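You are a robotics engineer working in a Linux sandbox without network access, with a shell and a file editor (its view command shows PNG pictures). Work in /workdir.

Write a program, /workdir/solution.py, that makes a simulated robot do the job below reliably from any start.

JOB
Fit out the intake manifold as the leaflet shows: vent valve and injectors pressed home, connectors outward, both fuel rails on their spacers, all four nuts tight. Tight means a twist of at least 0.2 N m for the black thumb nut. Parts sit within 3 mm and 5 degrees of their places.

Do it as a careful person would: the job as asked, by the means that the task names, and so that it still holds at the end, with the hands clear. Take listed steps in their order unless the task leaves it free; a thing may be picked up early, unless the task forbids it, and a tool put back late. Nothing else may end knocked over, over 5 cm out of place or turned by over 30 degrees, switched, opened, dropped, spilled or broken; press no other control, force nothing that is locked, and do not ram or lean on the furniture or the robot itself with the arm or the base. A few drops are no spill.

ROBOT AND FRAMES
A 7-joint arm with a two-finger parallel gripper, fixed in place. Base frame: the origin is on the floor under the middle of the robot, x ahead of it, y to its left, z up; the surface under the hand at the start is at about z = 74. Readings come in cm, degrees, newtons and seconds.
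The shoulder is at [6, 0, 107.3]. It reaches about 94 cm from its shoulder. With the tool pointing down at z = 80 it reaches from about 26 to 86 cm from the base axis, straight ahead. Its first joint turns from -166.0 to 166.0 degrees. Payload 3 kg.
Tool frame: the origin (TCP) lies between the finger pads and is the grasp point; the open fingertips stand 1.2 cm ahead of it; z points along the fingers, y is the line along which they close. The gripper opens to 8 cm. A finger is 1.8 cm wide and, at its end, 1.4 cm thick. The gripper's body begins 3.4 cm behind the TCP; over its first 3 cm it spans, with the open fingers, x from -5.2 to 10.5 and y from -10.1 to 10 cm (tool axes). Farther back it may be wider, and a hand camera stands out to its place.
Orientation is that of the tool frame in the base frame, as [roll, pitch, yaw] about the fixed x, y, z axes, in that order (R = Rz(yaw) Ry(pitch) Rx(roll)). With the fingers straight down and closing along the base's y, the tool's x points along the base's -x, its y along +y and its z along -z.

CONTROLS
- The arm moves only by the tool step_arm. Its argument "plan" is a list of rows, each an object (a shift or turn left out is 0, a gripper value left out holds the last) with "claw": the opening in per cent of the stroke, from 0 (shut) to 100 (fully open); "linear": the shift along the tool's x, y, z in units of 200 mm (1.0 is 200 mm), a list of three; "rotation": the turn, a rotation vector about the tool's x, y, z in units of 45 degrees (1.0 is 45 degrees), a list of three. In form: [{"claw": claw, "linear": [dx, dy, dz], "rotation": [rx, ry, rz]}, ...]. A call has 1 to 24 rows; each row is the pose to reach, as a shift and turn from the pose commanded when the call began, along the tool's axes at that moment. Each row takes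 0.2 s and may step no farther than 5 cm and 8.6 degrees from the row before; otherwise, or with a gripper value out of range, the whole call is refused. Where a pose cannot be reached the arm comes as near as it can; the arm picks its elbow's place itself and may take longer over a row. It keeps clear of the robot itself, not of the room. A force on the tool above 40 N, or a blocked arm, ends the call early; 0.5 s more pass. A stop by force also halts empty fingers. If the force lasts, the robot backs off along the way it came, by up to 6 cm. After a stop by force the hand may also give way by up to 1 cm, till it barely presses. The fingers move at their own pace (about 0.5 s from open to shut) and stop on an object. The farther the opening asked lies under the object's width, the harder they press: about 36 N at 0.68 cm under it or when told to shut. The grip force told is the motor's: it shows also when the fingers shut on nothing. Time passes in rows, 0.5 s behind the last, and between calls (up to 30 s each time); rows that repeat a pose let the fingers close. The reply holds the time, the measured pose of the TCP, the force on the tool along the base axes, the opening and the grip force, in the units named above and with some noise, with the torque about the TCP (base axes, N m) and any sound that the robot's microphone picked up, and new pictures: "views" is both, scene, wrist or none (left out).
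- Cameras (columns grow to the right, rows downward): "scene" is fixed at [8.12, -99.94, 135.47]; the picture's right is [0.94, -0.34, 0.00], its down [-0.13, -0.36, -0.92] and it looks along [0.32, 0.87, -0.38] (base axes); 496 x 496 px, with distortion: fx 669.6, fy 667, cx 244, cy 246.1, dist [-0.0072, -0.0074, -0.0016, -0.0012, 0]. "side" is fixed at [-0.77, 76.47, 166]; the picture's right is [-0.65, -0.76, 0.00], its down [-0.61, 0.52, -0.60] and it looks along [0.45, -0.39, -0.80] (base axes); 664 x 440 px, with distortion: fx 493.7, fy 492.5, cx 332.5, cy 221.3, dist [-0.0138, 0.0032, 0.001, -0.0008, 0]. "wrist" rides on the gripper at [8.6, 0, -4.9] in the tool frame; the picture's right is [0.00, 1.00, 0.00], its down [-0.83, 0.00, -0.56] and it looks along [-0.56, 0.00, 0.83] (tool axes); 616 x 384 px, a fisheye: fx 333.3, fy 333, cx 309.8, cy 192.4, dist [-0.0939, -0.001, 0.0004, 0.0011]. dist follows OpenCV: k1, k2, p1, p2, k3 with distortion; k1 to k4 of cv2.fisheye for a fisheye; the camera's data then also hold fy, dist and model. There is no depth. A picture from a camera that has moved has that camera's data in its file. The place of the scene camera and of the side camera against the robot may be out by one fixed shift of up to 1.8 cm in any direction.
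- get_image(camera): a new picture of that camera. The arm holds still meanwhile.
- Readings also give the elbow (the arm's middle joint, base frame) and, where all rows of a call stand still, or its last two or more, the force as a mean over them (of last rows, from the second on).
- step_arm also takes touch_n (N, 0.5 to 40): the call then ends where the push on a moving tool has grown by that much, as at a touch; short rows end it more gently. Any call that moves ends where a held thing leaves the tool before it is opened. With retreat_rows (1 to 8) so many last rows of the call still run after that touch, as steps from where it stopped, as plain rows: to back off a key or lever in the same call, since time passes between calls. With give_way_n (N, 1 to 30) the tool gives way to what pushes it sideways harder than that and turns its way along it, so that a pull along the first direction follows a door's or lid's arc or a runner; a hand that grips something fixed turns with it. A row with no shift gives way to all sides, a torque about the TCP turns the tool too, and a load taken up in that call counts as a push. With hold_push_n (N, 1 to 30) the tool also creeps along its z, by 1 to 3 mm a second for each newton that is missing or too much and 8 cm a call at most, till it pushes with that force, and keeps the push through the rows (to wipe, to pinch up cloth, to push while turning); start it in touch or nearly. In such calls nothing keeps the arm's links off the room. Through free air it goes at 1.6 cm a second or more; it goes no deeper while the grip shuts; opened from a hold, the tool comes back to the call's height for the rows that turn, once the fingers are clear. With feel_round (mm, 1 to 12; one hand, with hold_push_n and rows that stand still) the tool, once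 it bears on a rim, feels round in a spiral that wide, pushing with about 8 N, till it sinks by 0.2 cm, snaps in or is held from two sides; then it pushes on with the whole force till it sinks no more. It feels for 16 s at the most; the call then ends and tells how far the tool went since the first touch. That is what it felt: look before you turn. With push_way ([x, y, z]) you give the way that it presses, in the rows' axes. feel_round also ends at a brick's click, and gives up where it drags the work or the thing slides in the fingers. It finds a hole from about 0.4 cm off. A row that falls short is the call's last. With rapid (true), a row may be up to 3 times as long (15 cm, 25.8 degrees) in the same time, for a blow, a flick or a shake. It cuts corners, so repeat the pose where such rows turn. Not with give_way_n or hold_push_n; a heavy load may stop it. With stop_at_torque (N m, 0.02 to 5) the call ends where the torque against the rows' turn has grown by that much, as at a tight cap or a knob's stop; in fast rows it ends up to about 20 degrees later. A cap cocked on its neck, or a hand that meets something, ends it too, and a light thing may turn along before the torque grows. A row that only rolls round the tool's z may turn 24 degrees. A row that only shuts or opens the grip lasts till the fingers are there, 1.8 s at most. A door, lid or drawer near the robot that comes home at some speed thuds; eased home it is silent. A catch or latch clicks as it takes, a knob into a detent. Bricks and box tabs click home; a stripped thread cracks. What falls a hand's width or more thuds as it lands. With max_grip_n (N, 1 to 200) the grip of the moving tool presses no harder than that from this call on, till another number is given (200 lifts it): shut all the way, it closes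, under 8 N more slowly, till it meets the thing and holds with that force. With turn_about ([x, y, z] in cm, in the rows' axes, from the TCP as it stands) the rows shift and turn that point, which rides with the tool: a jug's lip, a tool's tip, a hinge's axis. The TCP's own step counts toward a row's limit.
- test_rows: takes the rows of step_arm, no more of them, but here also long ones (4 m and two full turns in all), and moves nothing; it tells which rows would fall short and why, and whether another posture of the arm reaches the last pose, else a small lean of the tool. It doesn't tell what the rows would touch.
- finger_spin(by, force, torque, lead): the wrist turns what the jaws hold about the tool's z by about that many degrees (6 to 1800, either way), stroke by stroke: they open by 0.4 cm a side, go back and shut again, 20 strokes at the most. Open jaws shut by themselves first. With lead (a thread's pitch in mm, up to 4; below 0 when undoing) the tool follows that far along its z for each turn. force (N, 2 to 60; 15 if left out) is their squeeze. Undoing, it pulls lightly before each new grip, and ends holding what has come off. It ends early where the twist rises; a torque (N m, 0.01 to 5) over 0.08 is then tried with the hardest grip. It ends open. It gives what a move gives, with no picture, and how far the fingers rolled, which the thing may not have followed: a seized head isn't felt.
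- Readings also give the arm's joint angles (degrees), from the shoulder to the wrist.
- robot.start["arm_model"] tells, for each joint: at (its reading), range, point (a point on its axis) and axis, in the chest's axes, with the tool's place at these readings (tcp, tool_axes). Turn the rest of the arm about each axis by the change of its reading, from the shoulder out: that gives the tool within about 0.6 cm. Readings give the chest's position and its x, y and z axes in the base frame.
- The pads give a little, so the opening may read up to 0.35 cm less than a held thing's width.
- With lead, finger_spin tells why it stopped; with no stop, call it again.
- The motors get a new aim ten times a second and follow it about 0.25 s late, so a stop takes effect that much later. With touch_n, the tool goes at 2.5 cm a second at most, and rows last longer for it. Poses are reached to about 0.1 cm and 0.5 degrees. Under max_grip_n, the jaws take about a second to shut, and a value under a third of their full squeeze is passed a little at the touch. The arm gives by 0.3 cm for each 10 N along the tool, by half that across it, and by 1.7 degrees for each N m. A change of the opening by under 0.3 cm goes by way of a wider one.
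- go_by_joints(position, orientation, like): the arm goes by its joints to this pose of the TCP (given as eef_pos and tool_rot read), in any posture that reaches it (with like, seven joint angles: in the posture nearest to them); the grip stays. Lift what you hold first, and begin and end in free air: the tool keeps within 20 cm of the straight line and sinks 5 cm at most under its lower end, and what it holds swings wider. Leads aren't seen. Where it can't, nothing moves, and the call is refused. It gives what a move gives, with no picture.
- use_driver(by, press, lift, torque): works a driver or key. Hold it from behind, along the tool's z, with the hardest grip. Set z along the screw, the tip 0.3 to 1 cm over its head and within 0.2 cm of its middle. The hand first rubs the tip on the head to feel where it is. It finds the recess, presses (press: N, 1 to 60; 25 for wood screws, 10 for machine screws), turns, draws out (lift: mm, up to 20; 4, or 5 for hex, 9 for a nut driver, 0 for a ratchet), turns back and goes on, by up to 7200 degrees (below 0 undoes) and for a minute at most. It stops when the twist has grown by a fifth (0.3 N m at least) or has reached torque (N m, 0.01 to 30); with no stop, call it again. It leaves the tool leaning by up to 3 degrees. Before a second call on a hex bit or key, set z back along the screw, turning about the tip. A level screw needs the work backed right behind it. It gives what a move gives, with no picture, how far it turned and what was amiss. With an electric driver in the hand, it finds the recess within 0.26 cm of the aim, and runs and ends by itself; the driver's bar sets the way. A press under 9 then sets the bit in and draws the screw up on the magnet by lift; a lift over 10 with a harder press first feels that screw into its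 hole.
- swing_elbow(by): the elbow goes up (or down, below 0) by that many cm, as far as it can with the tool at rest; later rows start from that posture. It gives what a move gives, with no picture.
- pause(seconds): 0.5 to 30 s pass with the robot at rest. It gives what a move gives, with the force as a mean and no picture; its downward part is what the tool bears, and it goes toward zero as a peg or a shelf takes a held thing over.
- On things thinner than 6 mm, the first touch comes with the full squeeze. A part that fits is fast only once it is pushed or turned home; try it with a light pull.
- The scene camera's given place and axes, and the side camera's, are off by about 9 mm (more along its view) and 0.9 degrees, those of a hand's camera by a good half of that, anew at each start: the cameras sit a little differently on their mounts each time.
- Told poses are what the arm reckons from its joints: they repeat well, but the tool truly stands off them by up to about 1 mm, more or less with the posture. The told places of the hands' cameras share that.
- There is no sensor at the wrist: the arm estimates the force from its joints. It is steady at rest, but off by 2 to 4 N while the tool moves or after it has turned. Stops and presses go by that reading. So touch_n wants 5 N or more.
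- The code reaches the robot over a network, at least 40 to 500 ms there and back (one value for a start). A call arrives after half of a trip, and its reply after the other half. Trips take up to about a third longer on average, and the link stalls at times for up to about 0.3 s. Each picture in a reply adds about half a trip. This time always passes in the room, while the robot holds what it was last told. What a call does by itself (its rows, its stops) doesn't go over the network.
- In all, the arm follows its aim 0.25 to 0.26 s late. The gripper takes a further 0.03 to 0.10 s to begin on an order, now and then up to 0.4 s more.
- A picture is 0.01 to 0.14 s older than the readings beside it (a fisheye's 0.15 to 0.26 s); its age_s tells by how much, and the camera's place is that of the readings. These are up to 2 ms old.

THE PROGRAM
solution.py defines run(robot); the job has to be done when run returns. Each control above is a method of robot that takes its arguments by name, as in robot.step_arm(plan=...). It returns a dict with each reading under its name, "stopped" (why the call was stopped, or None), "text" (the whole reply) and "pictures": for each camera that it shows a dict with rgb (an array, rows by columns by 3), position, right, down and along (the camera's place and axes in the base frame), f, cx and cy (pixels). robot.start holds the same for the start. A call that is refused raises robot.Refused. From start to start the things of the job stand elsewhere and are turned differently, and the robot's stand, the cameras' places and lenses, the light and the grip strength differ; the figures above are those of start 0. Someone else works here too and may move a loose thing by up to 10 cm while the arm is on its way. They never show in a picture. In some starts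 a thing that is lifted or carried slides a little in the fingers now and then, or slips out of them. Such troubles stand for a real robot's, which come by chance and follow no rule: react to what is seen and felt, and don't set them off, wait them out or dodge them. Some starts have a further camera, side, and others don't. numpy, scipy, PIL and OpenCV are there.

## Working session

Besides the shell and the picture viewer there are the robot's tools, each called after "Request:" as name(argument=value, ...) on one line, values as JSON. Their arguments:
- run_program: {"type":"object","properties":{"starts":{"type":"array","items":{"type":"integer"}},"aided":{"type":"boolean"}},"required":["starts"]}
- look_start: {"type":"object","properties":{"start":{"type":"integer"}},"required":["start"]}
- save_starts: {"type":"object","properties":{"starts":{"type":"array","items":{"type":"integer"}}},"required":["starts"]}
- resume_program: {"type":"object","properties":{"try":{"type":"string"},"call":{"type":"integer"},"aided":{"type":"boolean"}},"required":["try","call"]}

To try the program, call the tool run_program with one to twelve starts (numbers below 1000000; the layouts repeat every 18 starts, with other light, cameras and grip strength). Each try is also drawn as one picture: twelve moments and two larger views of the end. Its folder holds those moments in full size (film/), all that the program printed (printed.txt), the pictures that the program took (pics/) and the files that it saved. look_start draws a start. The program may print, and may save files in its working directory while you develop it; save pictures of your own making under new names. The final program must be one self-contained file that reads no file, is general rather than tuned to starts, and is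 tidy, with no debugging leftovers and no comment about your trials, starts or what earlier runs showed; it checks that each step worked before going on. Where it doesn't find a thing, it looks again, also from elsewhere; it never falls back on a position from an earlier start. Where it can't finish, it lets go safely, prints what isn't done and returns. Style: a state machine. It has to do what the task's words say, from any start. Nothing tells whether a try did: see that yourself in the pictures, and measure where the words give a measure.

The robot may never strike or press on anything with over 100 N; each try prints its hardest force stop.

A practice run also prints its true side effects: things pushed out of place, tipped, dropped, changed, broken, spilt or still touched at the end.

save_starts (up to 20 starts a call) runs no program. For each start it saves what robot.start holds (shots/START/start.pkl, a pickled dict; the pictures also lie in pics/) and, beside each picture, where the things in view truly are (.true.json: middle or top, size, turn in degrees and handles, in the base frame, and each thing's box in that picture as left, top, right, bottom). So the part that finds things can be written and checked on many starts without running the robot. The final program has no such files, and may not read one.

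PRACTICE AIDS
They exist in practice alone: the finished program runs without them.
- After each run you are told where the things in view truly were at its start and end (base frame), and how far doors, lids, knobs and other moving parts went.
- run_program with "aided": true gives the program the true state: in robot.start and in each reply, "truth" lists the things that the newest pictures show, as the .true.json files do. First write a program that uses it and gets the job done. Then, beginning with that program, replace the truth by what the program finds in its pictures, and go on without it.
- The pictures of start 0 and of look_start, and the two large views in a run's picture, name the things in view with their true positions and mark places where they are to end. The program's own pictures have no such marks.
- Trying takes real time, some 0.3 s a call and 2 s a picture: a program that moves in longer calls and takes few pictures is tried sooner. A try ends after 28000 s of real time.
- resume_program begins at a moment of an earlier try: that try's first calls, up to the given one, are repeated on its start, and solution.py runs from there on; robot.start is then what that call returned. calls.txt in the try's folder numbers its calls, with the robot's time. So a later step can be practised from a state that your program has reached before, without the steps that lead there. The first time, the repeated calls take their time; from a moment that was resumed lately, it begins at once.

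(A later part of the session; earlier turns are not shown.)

```bash
cd /workdir && ls -la . src ex tmp && wc -l src/*.py && cat src/a_geom.py src/b_arm.py
```

```text
.:
total 208
drwxr-xr-x 10 agent agent  4096 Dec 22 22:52 .
drwxr-xr-x 22 root  root   4096 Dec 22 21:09 ..
-rw-r--r--  1 agent agent   416 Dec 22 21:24 P0.npy
-rw-r--r--  1 agent agent   344 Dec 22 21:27 P1.npy
-rw-r--r--  1 agent agent   176 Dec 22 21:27 cal0.npy
-rw-r--r--  1 agent agent  1690 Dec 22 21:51 cals.pkl
-rw-r--r--  1 agent agent  1690 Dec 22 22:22 cals2.pkl
-rw-r--r--  1 agent agent  2905 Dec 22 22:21 dv.py
drwxr-xr-x  2 agent agent  4096 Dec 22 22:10 ex
-rw-r--r--  1 agent agent   845 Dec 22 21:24 g1.py
-rw-r--r--  1 agent agent  2283 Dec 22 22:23 g10.py
-rw-r--r--  1 agent agent   682 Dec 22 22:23 g11.py
-rw-r--r--  1 agent agent   349 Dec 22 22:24 g12.py
-rw-r--r--  1 agent agent  1314 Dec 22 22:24 g13.py
-rw-r--r--  1 agent agent   934 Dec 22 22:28 g14.py
-rw-r--r--  1 agent agent   618 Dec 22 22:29 g15.py
-rw-r--r--  1 agent agent   459 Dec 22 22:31 g16.py
-rw-r--r--  1 agent agent   743 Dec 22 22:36 g17.py
-rw-r--r--  1 agent agent  1362 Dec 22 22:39 g18.py
-rw-r--r--  1 agent agent   628 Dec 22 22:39 g19.py
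-rw-r--r--  1 agent agent  1046 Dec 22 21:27 g2.py
-rw-r--r--  1 agent agent   585 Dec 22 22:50 g20.py
-rw-r--r--  1 agent agent   674 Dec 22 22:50 g21.py
-rw-r--r--  1 agent agent   523 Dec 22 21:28 g3.py
-rw-r--r--  1 agent agent   322 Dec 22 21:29 g4.py
-rw-r--r--  1 agent agent  2948 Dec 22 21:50 g5.py
-rw-r--r--  1 agent agent   277 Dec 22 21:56 g6.py
-rw-r--r--  1 agent agent   148 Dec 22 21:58 g7.py
-rw-r--r--  1 agent agent   755 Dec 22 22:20 g8.py
-rw-r--r--  1 agent agent  1311 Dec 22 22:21 g9.py
-rw-r--r--  1 agent agent  3748 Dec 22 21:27 geo.py
-rwxr-xr-x  1 agent agent   102 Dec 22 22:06 lg.sh
-rw-r--r--  1 agent agent   705 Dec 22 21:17 mont.py
drwxr-xr-x  2 agent agent  4096 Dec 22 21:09 pics
-rw-r--r--  1 agent agent   136 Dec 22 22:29 pr.py
drwxr-xr-x 34 agent agent  4096 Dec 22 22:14 runs
-rw-r--r--  1 agent agent   701 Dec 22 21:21 sh.py
drwxr-xr-x 40 agent agent  4096 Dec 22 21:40 shots
-rw-r--r--  1 agent agent  2066 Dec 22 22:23 shp.py
-rw-r--r--  1 agent agent 16030 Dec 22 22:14 solution.py
drwxr-xr-x  2 agent agent  4096 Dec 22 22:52 src
drwxr-xr-x  3 agent agent  4096 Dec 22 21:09 start0
-rw-r--r--  1 agent agent   410 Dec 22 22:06 sv.py
-rw-r--r--  1 agent agent  1769 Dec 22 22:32 t1.py
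-rw-r--r--  1 agent agent  1876 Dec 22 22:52 t2.py
drwxr-xr-x  2 agent agent  4096 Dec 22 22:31 tmp
-rw-r--r--  1 agent agent   755 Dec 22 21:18 tr.py
drwxr-xr-x  2 agent agent  4096 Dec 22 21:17 v

ex:
total 48
drwxr-xr-x  2 agent agent 4096 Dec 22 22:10 .
drwxr-xr-x 10 agent agent 4096 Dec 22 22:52 ..
-rw-r--r--  1 agent agent 3571 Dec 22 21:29 base.py
-rw-r--r--  1 agent agent 2555 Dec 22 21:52 dev.py
-rw-r--r--  1 agent agent  793 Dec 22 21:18 e1.py
-rw-r--r--  1 agent agent 1840 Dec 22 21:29 e2.py
-rw-r--r--  1 agent agent 1132 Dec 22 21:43 e3.py
-rw-r--r--  1 agent agent 2795 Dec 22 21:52 e4.py
-rw-r--r--  1 agent agent 4607 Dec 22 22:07 e5.py
-rw-r--r--  1 agent agent 1110 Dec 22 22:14 e6.py
-rw-r--r--  1 agent agent 2128 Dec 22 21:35 find.py

src:
total 92
drwxr-xr-x  2 agent agent  4096 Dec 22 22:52 .
drwxr-xr-x 10 agent agent  4096 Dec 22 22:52 ..
-rw-r--r--  1 agent agent  6275 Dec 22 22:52 a_geom.py
-rw-r--r--  1 agent agent  6859 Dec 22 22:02 b_arm.py
-rw-r--r--  1 agent agent 11575 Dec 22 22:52 c_shapes.py
-rw-r--r--  1 agent agent  6431 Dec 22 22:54 d_world.py
-rw-r--r--  1 agent agent 10431 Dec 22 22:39 e_vision.py
-rw-r--r--  1 agent agent 13323 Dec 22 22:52 f_survey.py
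-rw-r--r--  1 agent agent 17174 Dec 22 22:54 g_plan.py

tmp:
total 140
drwxr-xr-x  2 agent agent 4096 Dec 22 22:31 .
drwxr-xr-x 10 agent agent 4096 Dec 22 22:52 ..
-rw-r--r--  1 agent agent    0 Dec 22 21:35 log.txt
-rw-r--r--  1 agent agent 5586 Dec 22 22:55 o1
-rw-r--r--  1 agent agent 6681 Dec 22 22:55 o2
-rw-r--r--  1 agent agent  543 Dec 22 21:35 t1.py
-rw-r--r--  1 agent agent 4507 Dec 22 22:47 w0.pkl
-rw-r--r--  1 agent agent 4491 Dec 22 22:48 w1.pkl
-rw-r--r--  1 agent agent 4491 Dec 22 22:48 w10.pkl
-rw-r--r--  1 agent agent 4491 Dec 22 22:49 w11.pkl
-rw-r--r--  1 agent agent 4515 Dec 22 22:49 w12.pkl
-rw-r--r--  1 agent agent 4483 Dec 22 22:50 w14.pkl
-rw-r--r--  1 agent agent 4483 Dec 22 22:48 w2.pkl
-rw-r--r--  1 agent agent 4507 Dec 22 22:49 w3.pkl
-rw-r--r--  1 agent agent 4483 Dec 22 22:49 w4.pkl
-rw-r--r--  1 agent agent 4483 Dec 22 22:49 w5.pkl
-rw-r--r--  1 agent agent 4515 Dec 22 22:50 w6.pkl
-rw-r--r--  1 agent agent 4499 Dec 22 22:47 w7.pkl
-rw-r--r--  1 agent agent 4475 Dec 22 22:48 w8.pkl
-rw-r--r--  1 agent agent 4491 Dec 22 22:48 w9.pkl
  194 src/a_geom.py
  137 src/b_arm.py
  202 src/c_shapes.py
  146 src/d_world.py
  171 src/e_vision.py
  225 src/f_survey.py
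  277 src/g_plan.py
 1352 total
"""Fits out the intake manifold: vent valve, injectors, spacers, fuel rails, thumb nuts.

Lengths are in cm and forces in newtons. A state machine (see Job) takes one part at a
time through finding, picking, righting, fitting and checking, by the wrist camera.
"""
import collections
import functools
import itertools

import cv2
import numpy as np
from scipy.ndimage import maximum_filter
from scipy.optimize import least_squares
from scipy.spatial.transform import Rotation

# --------------------------------------------------------------------------- geometry

EX, EY, UP = np.eye(3)


def norm(v):
    return np.sqrt(np.einsum("...i,...i", v, v))


def unit(v):
    v = np.asarray(v, float)
    return v / (norm(v)[..., None] + 1e-12)


def turn(axis, degrees):
    return Rotation.from_rotvec(unit(axis) * degrees, degrees=True).as_matrix()


def rotvec(R):
    """Rotation vector, in degrees."""
    return Rotation.from_matrix(R).as_rotvec(degrees=True)


def angle(a, b):
    return np.degrees(np.arccos(np.clip(np.sum(unit(a) * unit(b), -1), -1, 1)))


def swing(a, b):
    """The shortest turn that takes direction a to direction b."""
    axis = np.cross(a, b)
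    return turn(axis if norm(axis) > 1e-9 else np.cross(a, [0.6, 0.7, 0.4]), angle(a, b))


def heading(v):
    return np.degrees(np.arctan2(v[..., 1], v[..., 0]))


def wrap(degrees):
    return (degrees + 180) % 360 - 180


def level(v):
    return np.asarray(v, float) * [1, 1, 0]


def ramp(x, zero, one):
    return np.clip((x - zero) / (one - zero), 0, 1)


def first(item):
    return item[0]


def best_of(scored, count=None):
    return sorted(scored, key=first, reverse=True)[:count]


def circle(n):
    a = np.arange(n) * 2 * np.pi / n
    return np.c_[np.cos(a), np.sin(a), np.zeros(n)]


def sphere(n):
    z, a = 1 - (np.arange(n) + 0.5) * 2 / n, 2.39996 * np.arange(n)
    return np.c_[np.sqrt(1 - z * z) * np.cos(a), np.sqrt(1 - z * z) * np.sin(a), z]


def hand_down(yaw):
    """Fingers straight down, the camera looking toward the heading yaw."""
    return turn(UP, yaw) @ np.diag([-1.0, 1.0, -1.0])


class Pose:
    """A frame: its origin p and its axes, the columns of R."""

    def __init__(self, p=(0, 0, 0), R=np.eye(3)):
        self.p, self.R = np.array(p, float), np.array(R, float)

    def __matmul__(self, other):
        return Pose(self.p + self.R @ other.p, self.R @ other.R)

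    def __call__(self, points):
        return np.asarray(points, float) @ self.R.T + self.p

    def local(self, points):
        return (np.asarray(points, float) - self.p) @ self.R

    def inverse(self):
        return Pose(-self.p @ self.R, self.R.T)

    def shifted(self, by):
        return Pose(self.p + by, self.R)

    def turned(self, R, about):
        return Pose(about + R @ (self.p - about), R @ self.R)

    def toward(self, other, share):
        step = Rotation.from_rotvec(rotvec(self.R.T @ other.R) * share, degrees=True)
        return Pose(self.p + share * (other.p - self.p), self.R @ step.as_matrix())

    def apart(self, other):
        """Distance and angle to another pose."""
        return norm(other.p - self.p), norm(rotvec(self.R.T @ other.R))

    @property
    def axis(self):
        return self.R[:, 2]


def stack(poses):
    return np.array([o.p for o in poses]), np.array([o.R for o in poses])


# ----------------------------------------------------------------------------- camera

CAMERA = Pose([8.6, 0, -4.8], Rotation.from_matrix(
    [[0, -0.8266, -0.5628], [1, 0, 0], [0, -0.5628, 0.8266]]).as_matrix())


class View:
    """A picture of the wrist camera. mount is the camera's true pose in its told one."""

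    def __init__(self, picture, tool, gap, mount):
        self.rgb = np.ascontiguousarray(picture["rgb"], np.uint8)
        self.smooth = cv2.GaussianBlur(self.rgb, (0, 0), 0.8)
        axes = np.c_[picture["right"], picture["down"], picture["along"]]
        self.told = Pose(picture["position"], Rotation.from_matrix(axes).as_matrix())
        self.tool = tool
        self.focal = np.array([picture["f"], picture.get("fy", picture["f"])])
        self.centre = np.array([picture["cx"], picture["cy"]])
        self.dist = np.array(picture["dist"], float)
        self.gap = gap
        self.remount(mount)

    def remount(self, mount):
        self.pose = self.told @ mount

    def stretch(self, theta):
        t, k = theta * theta, self.dist
        return 1 + t * (k[0] + t * (k[1] + t * (k[2] + t * k[3])))

    def project(self, points):
        c = self.pose.local(points)
        r = np.hypot(c[..., 0], c[..., 1]) + 1e-9
        theta = np.minimum(np.arctan2(r, c[..., 2]), 1.6)
        return c[..., :2] * (theta * self.stretch(theta) / r)[..., None] * self.focal + self.centre

    def ray(self, pixels):
        xy = (np.asarray(pixels, float) - self.centre) / self.focal
        theta = r = norm(xy) + 1e-9
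        for _ in range(12):
            theta = r / self.stretch(theta)
        rays = np.concatenate([xy * (np.sin(theta) / r)[..., None], np.cos(theta)[..., None]], -1)
        return rays @ self.pose.R.T

    def at_height(self, pixels, z):
        rays = self.ray(pixels)
        return self.pose.p + rays * ((z - self.pose.p[2]) / np.minimum(rays[..., 2], -1e-3))[..., None]

    def holds(self, pixels):
        """Which pixels lie inside the picture and the lens's circle."""
        size = np.array(self.rgb.shape[1::-1])
        return np.all((pixels > 4) & (pixels < size - 5), -1) & (norm(pixels - self.centre) < 0.5 * size[0])

    def sample(self, pixels, smooth=False):
        """Colours at these pixels (an array of any shape); black outside the picture."""
        pixels = np.asarray(pixels, np.float32)
        flat = pixels.reshape(-1, 2)
        grid = np.resize(flat, (len(flat) // 256 + 1, 256, 2))
        got = np.float32(cv2.remap(self.smooth if smooth else self.rgb, grid, None, cv2.INTER_LINEAR))
        return got.reshape(-1, 3)[:len(flat)].reshape(pixels.shape[:-1] + (3,))


def viewpoint(target, distance, yaw, lean):
    """Tool pose whose camera faces target, leaning from the vertical toward the heading yaw."""
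    R = turn(UP, yaw) @ turn(EY, -lean) @ np.array([[0.0, 1, 0], [1, 0, 0], [0, 0, -1]])
    return Pose(target - distance * R[:, 2], R) @ CAMERA.inverse()


# -------------------------------------------------------------------------------- arm

class Setback(Exception):
    """A step did not work out."""


class Kinematics:
    """The arm's chain, for many postures at a time. Angles are in degrees."""

    def __init__(self, start):
        model = start["arm_model"]
        chest = Pose(start["chest position"], np.array(start["chest axes"]).T)
        self.zero = np.array(model["at"])
        self.low, self.high = np.array(model["range"], float).T
        self.low[3] = 29.0  # the elbow is at full stretch here
        self.points = chest(model["point"])
        self.axes = unit(np.array(model["axis"]) @ chest.R.T)
        self.tool = chest @ Pose(model["tcp"], Rotation.from_matrix(np.array(model["tool_axes"]).T).as_matrix())
        self.shoulder = self.points[0]
        self.cross = np.cross(np.eye(3), self.axes[:, None])

    def forward(self, q):
        """Tool positions and axes, and each joint's point and axis."""
        a = np.radians(np.atleast_2d(q) - self.zero)[:, :, None, None]
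        steps = np.eye(3) + np.sin(a) * self.cross + (1 - np.cos(a)) * (self.cross @ self.cross)
        R, t, points, axes = np.tile(np.eye(3), (len(a), 1, 1)), 0, [], []
        for j in range(7):
            points.append(R @ self.points[j] + t)
            axes.append(R @ self.axes[j])
            R = R @ steps[:, j]
            t = points[j] - R @ self.points[j]
        return R @ self.tool.p + t, R @ self.tool.R, np.stack(points, 1), np.stack(axes, 1)

    def inverse(self, poses, seeds=None):
        """Postures for these poses, and how strained each is (infinite where out of reach)."""
        p, R = np.array([o.p for o in poses]), np.array([o.R for o in poses])
        if seeds is None:
            q = np.tile([0.0, 20, 0, 115, 0, 45, 0], (len(p), 1))
            q[:, 0] = heading(p - 20 * R[:, :, 2] - self.shoulder)
            rest = np.swapaxes(self.forward(q)[1], 1, 2) @ R
            roll = np.degrees(np.arctan2(rest[:, 1, 0] - rest[:, 0, 1], rest[:, 0, 0] + rest[:, 1, 1]))
            middle = (self.low[6] + self.high[6]) / 2
            q[:, 6] = middle + wrap(roll - middle)
        else:
            q = np.array(np.broadcast_to(seeds, (len(p), 7)), float)
        ease = np.array([1, 1, 0.3, 1, 1, 1, 1.0])
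        for _ in range(30):
            at, now, points, axes = self.forward(q)
            miss = np.c_[(p - at) / 30, Rotation.from_matrix(R @ np.swapaxes(now, 1, 2)).as_rotvec()]
            if np.abs(miss).max() < 2e-4:
                break
            J = np.concatenate([np.cross(axes, at[:, None] - points) / 30, axes], 2)
            A = np.swapaxes(J, 1, 2) @ (J * ease[:, None]) + 2e-4 * np.eye(6)
            step = np.degrees(ease * (J @ np.linalg.solve(A, miss[..., None]))[..., 0])
            q += step * np.minimum(1, 20 / (np.abs(step).max(1, keepdims=True) + 1e-9))
            q[:, 3] = np.maximum(q[:, 3], self.low[3])
        room = np.minimum(q - self.low, self.high - q)
        strain = np.sum(np.maximum(0, 1 - room / 30) ** 2, 1)
        return q, np.where((np.abs(miss).max(1) < 2e-3) & (room.min(1) > 6), strain, np.inf)


class Arm:
    """Sends the tool along poses given in the base frame, and keeps the latest readings."""

    def __init__(self, robot):
        self.robot = robot
        self.chain = Kinematics(robot.start)
        self.mount = Pose()
        self.read(robot.start)
        self.aim = self.pose

    def read(self, reply):
        self.pose = Pose(reply["eef_pos"], Rotation.from_euler("xyz", reply["tool_rot"], degrees=True).as_matrix())
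        self.joints = np.array(reply["joint angles"], float)
        self.force = np.array(reply.get("mean force", reply["wrist_force"]), float)
        self.torque = np.array(reply["torque"], float)
        self.gap = reply["finger_gap"]
        self.squeeze = reply["grip_force"]
        self.stopped = reply["stopped"]
        self.text = reply["text"]
        picture = reply.get("pictures", {}).get("wrist")
        self.view = View(picture, self.pose, self.gap, self.mount) if picture else None

    def call(self, control, **arguments):
        """Any control that leaves the tool at a pose of its own choosing."""
        self.read(getattr(self.robot, control)(**arguments))
        self.aim = self.pose

    def picture(self):
        if self.view is None:
            picture = self.robot.get_image(camera="wrist")["pictures"]["wrist"]
            self.view = View(picture, self.pose, self.gap, self.mount)
        return self.view

    def send(self, rows, opening=None, look=False, **options):
        """One row for each pose. Tells whether all rows ran."""
        while rows:
            count = len(rows) if len(rows) <= 24 else min(24, len(rows) - 3)
            batch, rows, start = rows[:count], rows[count:], self.aim
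            plan = [{"linear": (start.local(o.p) / 20).round(6).tolist(),
                     "rotation": (rotvec(start.R.T @ o.R) / 45).round(6).tolist()} for o in batch]
            if opening is not None:
                plan[0]["claw"] = float(np.clip(opening / 8 * 100, 0, 100))
            self.read(self.robot.step_arm(plan=plan, views="wrist" if look and not rows else "none", **options))
            free = not rows and norm(self.force) < 4 and batch[-1].apart(self.pose)[0] > 0.25
            self.aim = self.pose if free or self.stopped or "hold_push_n" in options else batch[-1]
            if self.stopped:
                return False
        return True

    def move(self, *poses, step=4.5, rest=0, **options):
        """Straight from pose to pose, by step cm a row at the most, then so many rows at rest."""
        rows, last = [], self.aim
        for pose in poses:
            distance, degrees = last.apart(pose)
            count = int(np.ceil(max(distance / step, degrees / 8.3, 1e-6)))
            rows += [last.toward(pose, (k + 1) / count) for k in range(count)]
            last = pose
        return self.send(rows + [last] * rest, **options)

    def glide(self, path, rest=0, **options):
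        """Along a finely divided path, easing in and out."""
        path = [self.aim] + path
        cost = [max(d / 4.7, a / 8.2) for d, a in (a.apart(b) for a, b in zip(path, path[1:]))]
        done = np.r_[0, np.cumsum(np.array(cost) + 1e-9)]
        pace = np.r_[0.55, np.ones(max(0, int(np.ceil(done[-1] - 1.35)))), 0.6, 0.2]
        marks = np.interp(np.cumsum(pace) / pace.sum() * done[-1], done, np.arange(len(path)))
        rows = [path[int(m)].toward(path[min(int(m) + 1, len(path) - 1)], m % 1) for m in marks[:-1]]
        return self.send(rows + [path[-1]] * (1 + rest), **options)

    def grip(self, force=200, **options):
        self.send([self.aim], opening=0, max_grip_n=force, **options)

    def open(self, opening, **options):
        self.send([self.aim], opening=opening, **options)
```

```bash
cd /workdir && cat src/c_shapes.py src/d_world.py
```

```text
# ----------------------------------------------------------------------------- shapes

YELLOW, BRASS, RED, BLUE, GREEN, BLACK, METAL, BRIGHT, WOOD, PAPER, MAT, OTHER = range(12)


def evidence(rgb):
    """How much balanced colours look like each of the materials above, from 0 to 1."""
    r, g, b = np.moveaxis(rgb, -1, 0)
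    top, least = np.maximum(np.maximum(r, g), b) + 10, np.minimum(np.minimum(r, g), b)
    warm, teal, gold = (r - b) / top, (g - r) / top, (g - b) / top
    tint = np.maximum(abs(warm), abs(teal))
    return np.stack([
        ramp(gold, 0.22, 0.42) * ramp(teal, 0.12, 0),
        ramp(gold, 0.14, 0.26) * ramp(warm, -0.02, 0.1) * ramp(teal, -0.45, -0.3),
        ramp(teal, -0.3, -0.55) * ramp(gold, 0.3, 0.15),
        ramp(gold, -0.1, -0.28) * ramp(warm, -0.25, -0.45),
        ramp(gold, 0.1, 0.22) * ramp(teal, 0.1, 0.25),
        ramp(top, 130, 90) * ramp(tint, 0.26, 0.15),
        ramp(top, 60, 130) * ramp(tint, 0.28, 0.12),
        ramp(least, 40, 280),
        ramp(least, 80, 120) * ramp(warm, 0.04, 0.1) * ramp(gold, 0.3, 0.2),
        ramp(least, 80, 130) * ramp(tint, 0.22, 0.12),
        ramp(teal, 0.14, 0.24) * ramp(abs(gold), 0.2, 0.12),
        0 * top], -1)


class Shape:
    """A thing's outside, made of turned outlines and blocks.

    turned: (x, y, [(radius, z, material up to here), ...]), from the foot round to the top
    blocks: (middle, half sizes, material)
    rods:   (middle, half length, radius), the bulk of the turned parts for keeping clear
    """

    def __init__(self, name, turned=(), blocks=(), rods=(), key=OTHER, rests=(), grain=0.25):
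        self.name, self.key, self.grain = name, key, grain
        self.round = not blocks
        self.bands = np.array([(x, y, *a[:2], b[0], b[1] + 1e-3 * (a[1] == b[1]), b[2])
                               for x, y, line in turned for a, b in zip(line, line[1:])]).reshape(-1, 7)
        self.blocks = np.array([(*middle, *half, material) for middle, half, material in blocks]).reshape(-1, 7)
        self.solids = np.array([(*middle, *half, 0) for middle, half, _ in blocks]
                               + [(*middle, 0, 0, half, radius) for middle, half, radius in rods])
        self.boxes = np.c_[self.solids[:, :3], self.solids[:, 3:6] + self.solids[:, 6:] * [1, 1, 0]]
        self.rims, self.skin = [], []
        for band in self.bands:
            self.cover_band(*band)
        for block in self.blocks:
            self.cover_block(block[:3], block[3:6], block[6])
        self.rims, self.skin = np.unique(np.round(self.rims, 2), axis=0), np.array(self.skin)
        self.points = self.rims[:, :3]
        self.middle = (self.points.min(0) + self.points.max(0)) / 2
        self.height, self.radius = self.points[:, 2].max(), self.points[:, 0].max()
        self.core = self.middle * UP
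        marked = self.skin[self.skin[:, 6] == key, :3]
        self.mark = marked.mean(0) if len(marked) else self.middle
        self.rests = [np.eye(3), *rests]

    def cover_band(self, x, y, r0, z0, r1, z1, material):
        for r, z in ((r0, z0), (r1, z1)):
            self.rims += [(x + r * c, y + r * s, z, -s, c, 0) for c, s, _ in circle(4 * int(1.6 * r / self.grain + 1)) if r]
        length = np.hypot(r1 - r0, z1 - z0)
        count = int(length * (r0 + r1) * np.pi / (2 * self.grain) ** 2) + 1
        for k in range(count):
            t, c, s = (k + 0.5) / count, np.cos(2.4 * len(self.skin)), np.sin(2.4 * len(self.skin))
            r, out = r0 + t * (r1 - r0), (z1 - z0) / length
            self.skin.append((x + r * c, y + r * s, z0 + t * (z1 - z0), out * c, out * s, (r0 - r1) / length, material))

    def cover_block(self, middle, half, material):
        def steps(size, pitch):
            count = int(2 * size / pitch) + 1
            return ((np.arange(count) + 0.5) / count * 2 - 1) * size

        for k in range(3):
            (a, b, c), (ha, hb, hc) = np.roll(np.eye(3), k, 0), np.roll(half, k)
            for side in (-1, 1):
                self.rims += [(*(middle + t * a + side * hb * b + other * hc * c), *a)
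                              for other in (-1, 1) for t in steps(ha, min(self.grain, ha / 2))]
                self.skin += [(*(middle + side * ha * a + s * b + t * c), *(side * a), material)
                              for s in steps(hb, 2.2 * self.grain) for t in steps(hc, 2.2 * self.grain)]

    def aspects(self):
        """Some points of the skin, directions all round, and how much each point tells when seen from each."""
        skin, ways = self.skin[::len(self.skin) // 130 + 1], sphere(200)
        share = np.bincount(skin[:, 6].astype(int))[skin[:, 6].astype(int)]
        shown = [self.cast(eye, unit(skin[:, :3] - eye))[0] > norm(skin[:, :3] - eye) - 0.1 for eye in self.middle + 40 * ways]
        return skin, ways, shown * ramp(ways @ skin[:, 3:6].T, 0.1, 0.7) / np.sqrt(share)

    def outline(self, eye):
        """Points, with directions, on all rims and on the flanks of turned parts as seen from eye."""
        found = [self.rims]
        for x, y, r0, z0, r1, z1, _ in self.bands:
            away = eye[:2] - (x, y)
            share = (r0 + (r1 - r0) * (eye[2] - z0) / (z1 - z0)) / (norm(away) + 1e-9)
            count = int(abs(z1 - z0) / self.grain + 0.7)
            if abs(share) < 1 and count:
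                t = (np.arange(count)[:, None] + 0.5) / count
                for a in np.arctan2(away[1], away[0]) + np.arccos(share) * np.array([-1, 1]):
                    foot, top = (np.array([x + r * np.cos(a), y + r * np.sin(a), z]) for r, z in ((r0, z0), (r1, z1)))
                    found.append(np.c_[foot + t * (top - foot), np.tile(unit(top - foot), (count, 1))])
        found = np.concatenate(found)
        return found[:, :3], found[:, 3:]

    def cast(self, eye, rays):
        """How far each ray goes until it meets the shape, and which material it meets."""
        x, y, r0, z0, r1, z1, material = self.bands.T
        dx, dy, dz = rays.T[:, :, None]
        slope = (r1 - r0) / (z1 - z0)
        radius, x, y = r0 + slope * (eye[2] - z0), eye[0] - x, eye[1] - y
        a, b = dx ** 2 + dy ** 2 - (slope * dz) ** 2 + 1e-12, x * dx + y * dy - radius * slope * dz
        square = b * b - a * (x * x + y * y - radius ** 2)
        depths = [np.full((len(rays), 1), 1e5)]
        for sign in (-1, 1):
            t = (sign * np.sqrt(np.maximum(square, 0)) - b) / a
            z = eye[2] + t * dz
            depths.append(np.where((square > 0) & (t > 0) & ((z - z0) * (z - z1) <= 0), t, np.inf))
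        depths.append(enter_boxes(eye - self.blocks[:, :3], rays[:, None], self.blocks[:, 3:6]))
        depths = np.concatenate(depths, 1)
        return depths.min(1), np.r_[OTHER, material, material, self.blocks[:, 6]].astype(int)[depths.argmin(1)]


def enter_boxes(eye, rays, half):
    """How far rays go until they enter boxes; all is given in the boxes' own frames."""
    inverse = 1 / (rays + 1e-12)
    middle, spread = -eye * inverse, half * abs(inverse)
    near, far = middle - spread, middle + spread
    near = np.maximum(np.maximum(near[..., 0], near[..., 1]), near[..., 2])
    far = np.minimum(np.minimum(far[..., 0], far[..., 1]), far[..., 2])
    return np.where((near < far) & (near > 0), near, np.inf)


def slab(name, x, y, z, material):
    return Shape(name, blocks=[((0, 0, z / 2), (x / 2, y / 2, z / 2), material)], key=material, grain=0.12 * np.sqrt(x + y))


# The manifold's frame: on the bench under its middle, x from the throttle to the blind end.
PITCH, PORT_ROW, STUD_ROW = 11.18, 10.2, 7.8
PORTS = np.array([[k * PITCH, side * PORT_ROW, 6.3] for side in (-1, 1) for k in (-1.5, -0.5, 0.5, 1.5)])
POSTS = np.array([[k * PITCH, side * STUD_ROW, 9.0] for side in (-1, 1) for k in (-1, 1)])
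VENT = np.array([6.0, 0.0, 10.3])
STUD_TOP = 14.3
LEDGE = np.array([20.0, 0.0, 9.0])  # the upper edge of the plenum's blind end

LYING, UPENDED = turn(EY, 90), turn(EY, 180)

MANIFOLD = Shape(
    "manifold",
    turned=[(x, y, [(1.2, z - 1.2), (1.2, z, OTHER), (bore + 0.22, z, BRIGHT), (bore, z - 0.25, BRIGHT),
                    (bore, z - 1.2, BLACK), (0, z - 1.19, BLACK)])
            for (x, y, z), bore in zip([VENT, *PORTS], [0.6] + 8 * [0.69])]
    + [(x, y, [(0.95, 1.8), (0.95, z, OTHER), (0.3, z, OTHER), (0.3, z + 0.7, OTHER), (0.3, STUD_TOP - 0.08, BRIGHT),
               (0.22, STUD_TOP, BRIGHT), (0, STUD_TOP, BRIGHT)]) for x, y, z in POSTS],
    rods=[((x, y, z - 1.2), 1.2, 1.2) for x, y, z in [*PORTS, VENT]]
    + [((x, y, z / 2), z / 2, 0.95) for x, y, z in POSTS] + [((x, y, STUD_TOP - 3), 3, 0.3) for x, y, _ in POSTS])
CASTING = Shape(
    "casting",
    blocks=[((0, 0, 6), (20, 5, 3), METAL), ((-21.4, 0, 6), (1.4, 2.7, 2.7), METAL)]
    + [((0, side * 9.8, 1), (21.1, 2.5, 1.05), METAL) for side in (-1, 1)]
    + [((x, np.sign(y) * at, top / 2 + 1), (1.85, half, top / 2 - 1), METAL)
       for x, y, _ in PORTS for at, half, top in ((6, 1, 7.3), (7.6, 0.6, 6.7), (8.8, 0.6, 5.7), (10.5, 1.1, 4.6))], grain=9)
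INJECTOR = Shape(
    "injector",
    turned=[(0, 0, [(0, 0), (0.44, 0, METAL), (0.54, 0.12, METAL), (0.54, 0.35, METAL), (0.67, 0.52, GREEN),
                    (0.56, 0.7, GREEN), (0.62, 0.8, METAL), (0.62, 1.38, BLACK), (0.95, 1.38, METAL),
                    (0.95, 1.68, METAL), (0.85, 1.68, METAL), (0.85, 2.9, METAL), (0.95, 2.9, YELLOW),
                    (0.95, 4.9, YELLOW), (0.65, 5.22, YELLOW), (0.62, 5.92, BLACK), (0.67, 6.1, BLUE),
                    (0.54, 6.27, BLUE), (0.54, 6.5, METAL), (0.44, 6.6, METAL), (0, 6.6, METAL)])],
    blocks=[((0, 1.7, 3.95), (0.68, 0.93, 0.57), BLACK)],
    rods=[((0, 0, 3.3), 3.3, 0.65), ((0, 0, 3.25), 1.9, 0.95)], key=YELLOW,
    rests=[LYING @ turn(UP, roll) for roll in (-10, 90, 190)] + [turn(EX, -58)])
VALVE = Shape(
    "vent valve",
    turned=[(0, 0, [(0, 0), (0.5, 0, BRASS), (0.55, 0.1, BRASS), (0.55, 1.08, BRASS), (0.98, 1.08, BRASS),
                    (0.98, 2.7, BRASS), (0.4, 3.08, BRASS), (0.4, 3.58, BRASS), (0.49, 3.58, BRASS),
                    (0.35, 4.17, BRASS), (0, 4.17, BRASS)])],
    rods=[((0, 0, 2.1), 2.1, 0.5), ((0, 0, 1.95), 0.87, 1.0)], key=BRASS, rests=[LYING])
SPACER = Shape(
    "spacer",
    turned=[(0, 0, [(0, 0), (0.74, 0, BLUE), (0.8, 0.06, BLUE), (0.8, 2.94, BLUE), (0.74, 3, BLUE), (0, 3, BLUE)])],
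    rods=[((0, 0, 1.5), 1.5, 0.8)], key=BLUE, rests=[LYING], grain=0.18)
NUT = Shape(
    "nut",
    turned=[(0, 0, [(0, 0), (0.8, 0, BLACK), (0.8, 0.6, BLACK), (1.28, 0.65, BLACK), (1.28, 1.6, BLACK),
                    (1.18, 1.7, BLACK), (0, 1.7, BLACK)])],
    rods=[((0, 0, 0.85), 0.85, 1.3)], key=BLACK, rests=[LYING, UPENDED], grain=0.2)
EARS = np.array([[k * PITCH, STUD_ROW - PORT_ROW, 1.2] for k in (-1, 1)])
RAIL = Shape(
    "fuel rail",
    turned=[(x, y, [(0.38, z), (1.0, z, RED), (1.0, z + 0.8, RED), (0.38, z + 0.8, RED), (0.38, z, RED)])
            for x, y, z in EARS],
    blocks=[((0, 0, 1.2), (20.1, 1.05, 1.2), RED)] + [((x, y + 0.95, z + 0.4), (0.8, 0.4, 0.4), RED) for x, y, z in EARS]
    + [((side * 20.6, 0, 1.2), (0.5, 0.6, 0.6), BLACK) for side in (-1, 1)],
    rods=[((x, y, z + 0.4), 0.4, 1.0) for x, y, z in EARS], key=RED, grain=0.4)
RACK = slab("injector rack", 11.1, 21.6, 1.9, WOOD)
BOARD = slab("peg board", 10.7, 21.6, 0.75, WOOD)
BLOCK = slab("valve block", 4.4, 4.4, 1.8, WOOD)
LEAFLET = slab("leaflet", 42.0, 0.3, 29.7, PAPER)
LEAFLET_LEAN = 28.6
PEGS = Shape("pegs", turned=[(0, 0, [(0.25, 0.75), (0.25, 2.0, WOOD)])],
             rods=[((x, y, 1.0), 1.0, 0.25) for x in (-2.65, 2.65) for y in (2.7, 8.0)])


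# ------------------------------------------------------------------------------ world

class Thing:
    def __init__(self, shape, pose, score=1.0, views=()):
        self.shape, self.pose, self.score = shape, pose, score
        self.seat = None    # where it is fitted
        self.views = views  # the pictures it was found in

    @property
    def middle(self):
        return self.pose(self.shape.middle)


class Seat:
    """A part's place in the manifold's frame, and how far above it the part first meets its bore or stud."""

    def __init__(self, shape, place, depth):
        self.shape, self.depth = shape, depth
        self.pose = Pose(place, turn(UP, 0 if place[1] >= 0 else 180))
        self.done = False


def leaflet_steps():
    """The seats, step by step."""
    return [[Seat(VALVE, VENT - 1.1 * UP, 1.1)],
            [Seat(INJECTOR, port - 1.3 * UP, 1.3) for port in PORTS],
            [Seat(SPACER, post, 5.3) for post in POSTS],
            [Seat(RAIL, np.array([0, side * PORT_ROW, 10.8]), 2.3) for side in (-1, 1)],
            [Seat(NUT, post + 3.8 * UP, 1.5) for post in POSTS]]


def hand_boxes(gap):
    """The hand's bulk in the tool frame, as rows of middle and half sizes. The fingers come first."""
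    spans = [((-x, x), side * (gap / 2 + np.array(y)), z) for x, y, z in
             ((0.9, (0, 1.4), (-0.8, 1.2)), (0.95, (0.1, 1.85), (-1.6, -0.8)), (1.05, (0.3, 2.55), (-3.4, -1.6)))
             for side in (-1, 1)]
    spans += [((-2, 2), (-10.1, 10.1), (-9, -3.4)), ((-5.3, -2), (-1.7, 1.7), (-9, -4.5)),
              ((-4.3, 4.3), (-10, 10), (-12, -6.7)), ((6.3, 10.6), (-2, 2), (-9, -3.4)),
              ((2, 6.5), (-2, 2), (-10, -7.4)), ((-4.6, 4.6), (-4.6, 4.6), (-27, -10)),
              ((-9, -4), (-3.5, 3.5), (-15.5, -11.5))]
    spans = np.array(spans)
    return np.c_[spans.mean(2), np.ptp(spans, axis=2) / 2]


def solids_of(things):
    """Middles, axes, half sizes and radii of all the boxes and rods of these things."""
    middles = np.concatenate([t.pose(t.shape.solids[:, :3]) for t in things])
    axes = np.concatenate([[t.pose.R] * len(t.shape.solids) for t in things])
    sizes = np.concatenate([t.shape.solids[:, 3:] for t in things])
    return middles, axes, sizes[:, :3], sizes[:, 3]


def clearance(poses, boxes, things, enough=2.0):
    """For each pose the gap between boxes that ride on it and the things; negative where they overlap."""
    p, R = stack(poses)
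    middles, axes, half, radius = solids_of(things)
    bounds = half + radius[:, None] * [1, 1, 0]
    least = np.full(len(p), enough)
    for box in boxes:
        between = (p + R @ box[:3])[:, None] - middles
        rough = norm(np.maximum(abs(np.einsum("psi,sij->psj", between, axes)) - bounds, 0)) - norm(box[3:6])
        i, k = np.nonzero(rough < least[:, None])
        own = np.swapaxes(R[i], 1, 2) @ axes[k]
        offset = np.einsum("ni,nij->nj", between[i, k], axes[k])
        crossed = np.cross(own[:, :, None], np.eye(3)).reshape(-1, 9, 3)
        lines = unit(np.concatenate([own, np.broadcast_to(np.eye(3), own.shape), crossed + 1e-6], 1))
        gaps = (abs(lines @ offset[..., None]) - abs(lines) @ half[k][..., None])[..., 0]
        gaps -= radius[k, None] * norm(lines[..., :2]) + abs(lines @ np.swapaxes(own, 1, 2)) @ box[3:6]
        np.minimum.at(least, i, gaps.max(1, initial=-99))
    return least


def lowest(poses, boxes):
    p, R = stack(poses)
    return p[:, 2] + (R[:, 2] @ boxes[:, :3].T - abs(R[:, 2]) @ boxes[:, 3:6].T).min(1)


class World:
    """What is known to be on the bench."""

    def __init__(self, frame):
        self.manifold, self.casting = Thing(MANIFOLD, frame), Thing(CASTING, frame)
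        self.things = [self.manifold, self.casting]
        self.mat = None  # the outline of the bench's top

    @property
    def frame(self):
        return self.manifold.pose

    @property
    def bench(self):
        return self.frame.p[2]

    @property
    def bulky(self):
        return [t for t in self.things if t.shape is not PEGS]

    def others(self, *skipped):
        return [t for t in self.things if t not in skipped]

    def loose(self, shape):
        return [t for t in self.things if t.shape is shape and t.seat is None]

    def fitted(self, shape):
        return [t for t in self.things if t.shape is shape and t.seat is not None]

    def margin(self, point):
        """How far inside the bench's edge a point lies."""
        return cv2.pointPolygonTest(self.mat, (float(point[0]), float(point[1])), True)

    def floor(self, point):
        """Height of what a thing at this point would lie on."""
        middles, axes, half, _ = solids_of([t for t in self.things if t.shape in (CASTING, RACK, BOARD, BLOCK)])
        drop = enter_boxes(np.einsum("si,sij->sj", point - middles, axes), -axes[:, 2], half).min()
        return max(self.bench, point[2] - drop)

    @staticmethod
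    def explains(view, pixel, things):
        """Whether one of these things lies along the pixel's ray."""
        if not things:
            return False
        middles, axes, half, radius = solids_of(things)
        eye = np.einsum("si,sij->sj", view.pose.p - middles, axes)
        return np.isfinite(enter_boxes(eye, view.ray(pixel) @ axes, half + radius[:, None] * [0.9, 0.9, 0] + 0.1)).any()

    @staticmethod
    def beside_fingers(view, points):
        fingers, rays = hand_boxes(view.gap)[:6], (points - view.pose.p) @ view.tool.R
        return enter_boxes(view.tool.local(view.pose.p) - fingers[:, :3], rays[:, None], fingers[:, 3:] + 0.1).min(1) > 1

    def shows(self, view, points, skipped=()):
        """Which points lie in the picture with neither a finger nor a known thing in front."""
        seen = view.holds(view.project(points))
        if not seen.any():
            return seen
        eye = view.pose.p
        rays, free = points[seen] - eye, self.beside_fingers(view, points[seen])
        middles, axes, half, radius = solids_of(self.others(*skipped))
        half = half + radius[:, None] * [0.9, 0.9, 0]
        cone = angle(rays, rays.mean(0)).max() + np.degrees(np.arcsin(np.minimum(1, norm(half) / norm(middles - eye))))
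        for k in np.nonzero((angle(middles - eye, rays.mean(0)) < cone) | (norm(half) > norm(middles - eye)))[0]:
            free &= enter_boxes((eye - middles[k]) @ axes[k], rays @ axes[k], half[k]) > 1 - 0.3 / norm(rays)
        seen[seen] = free
        return seen
```

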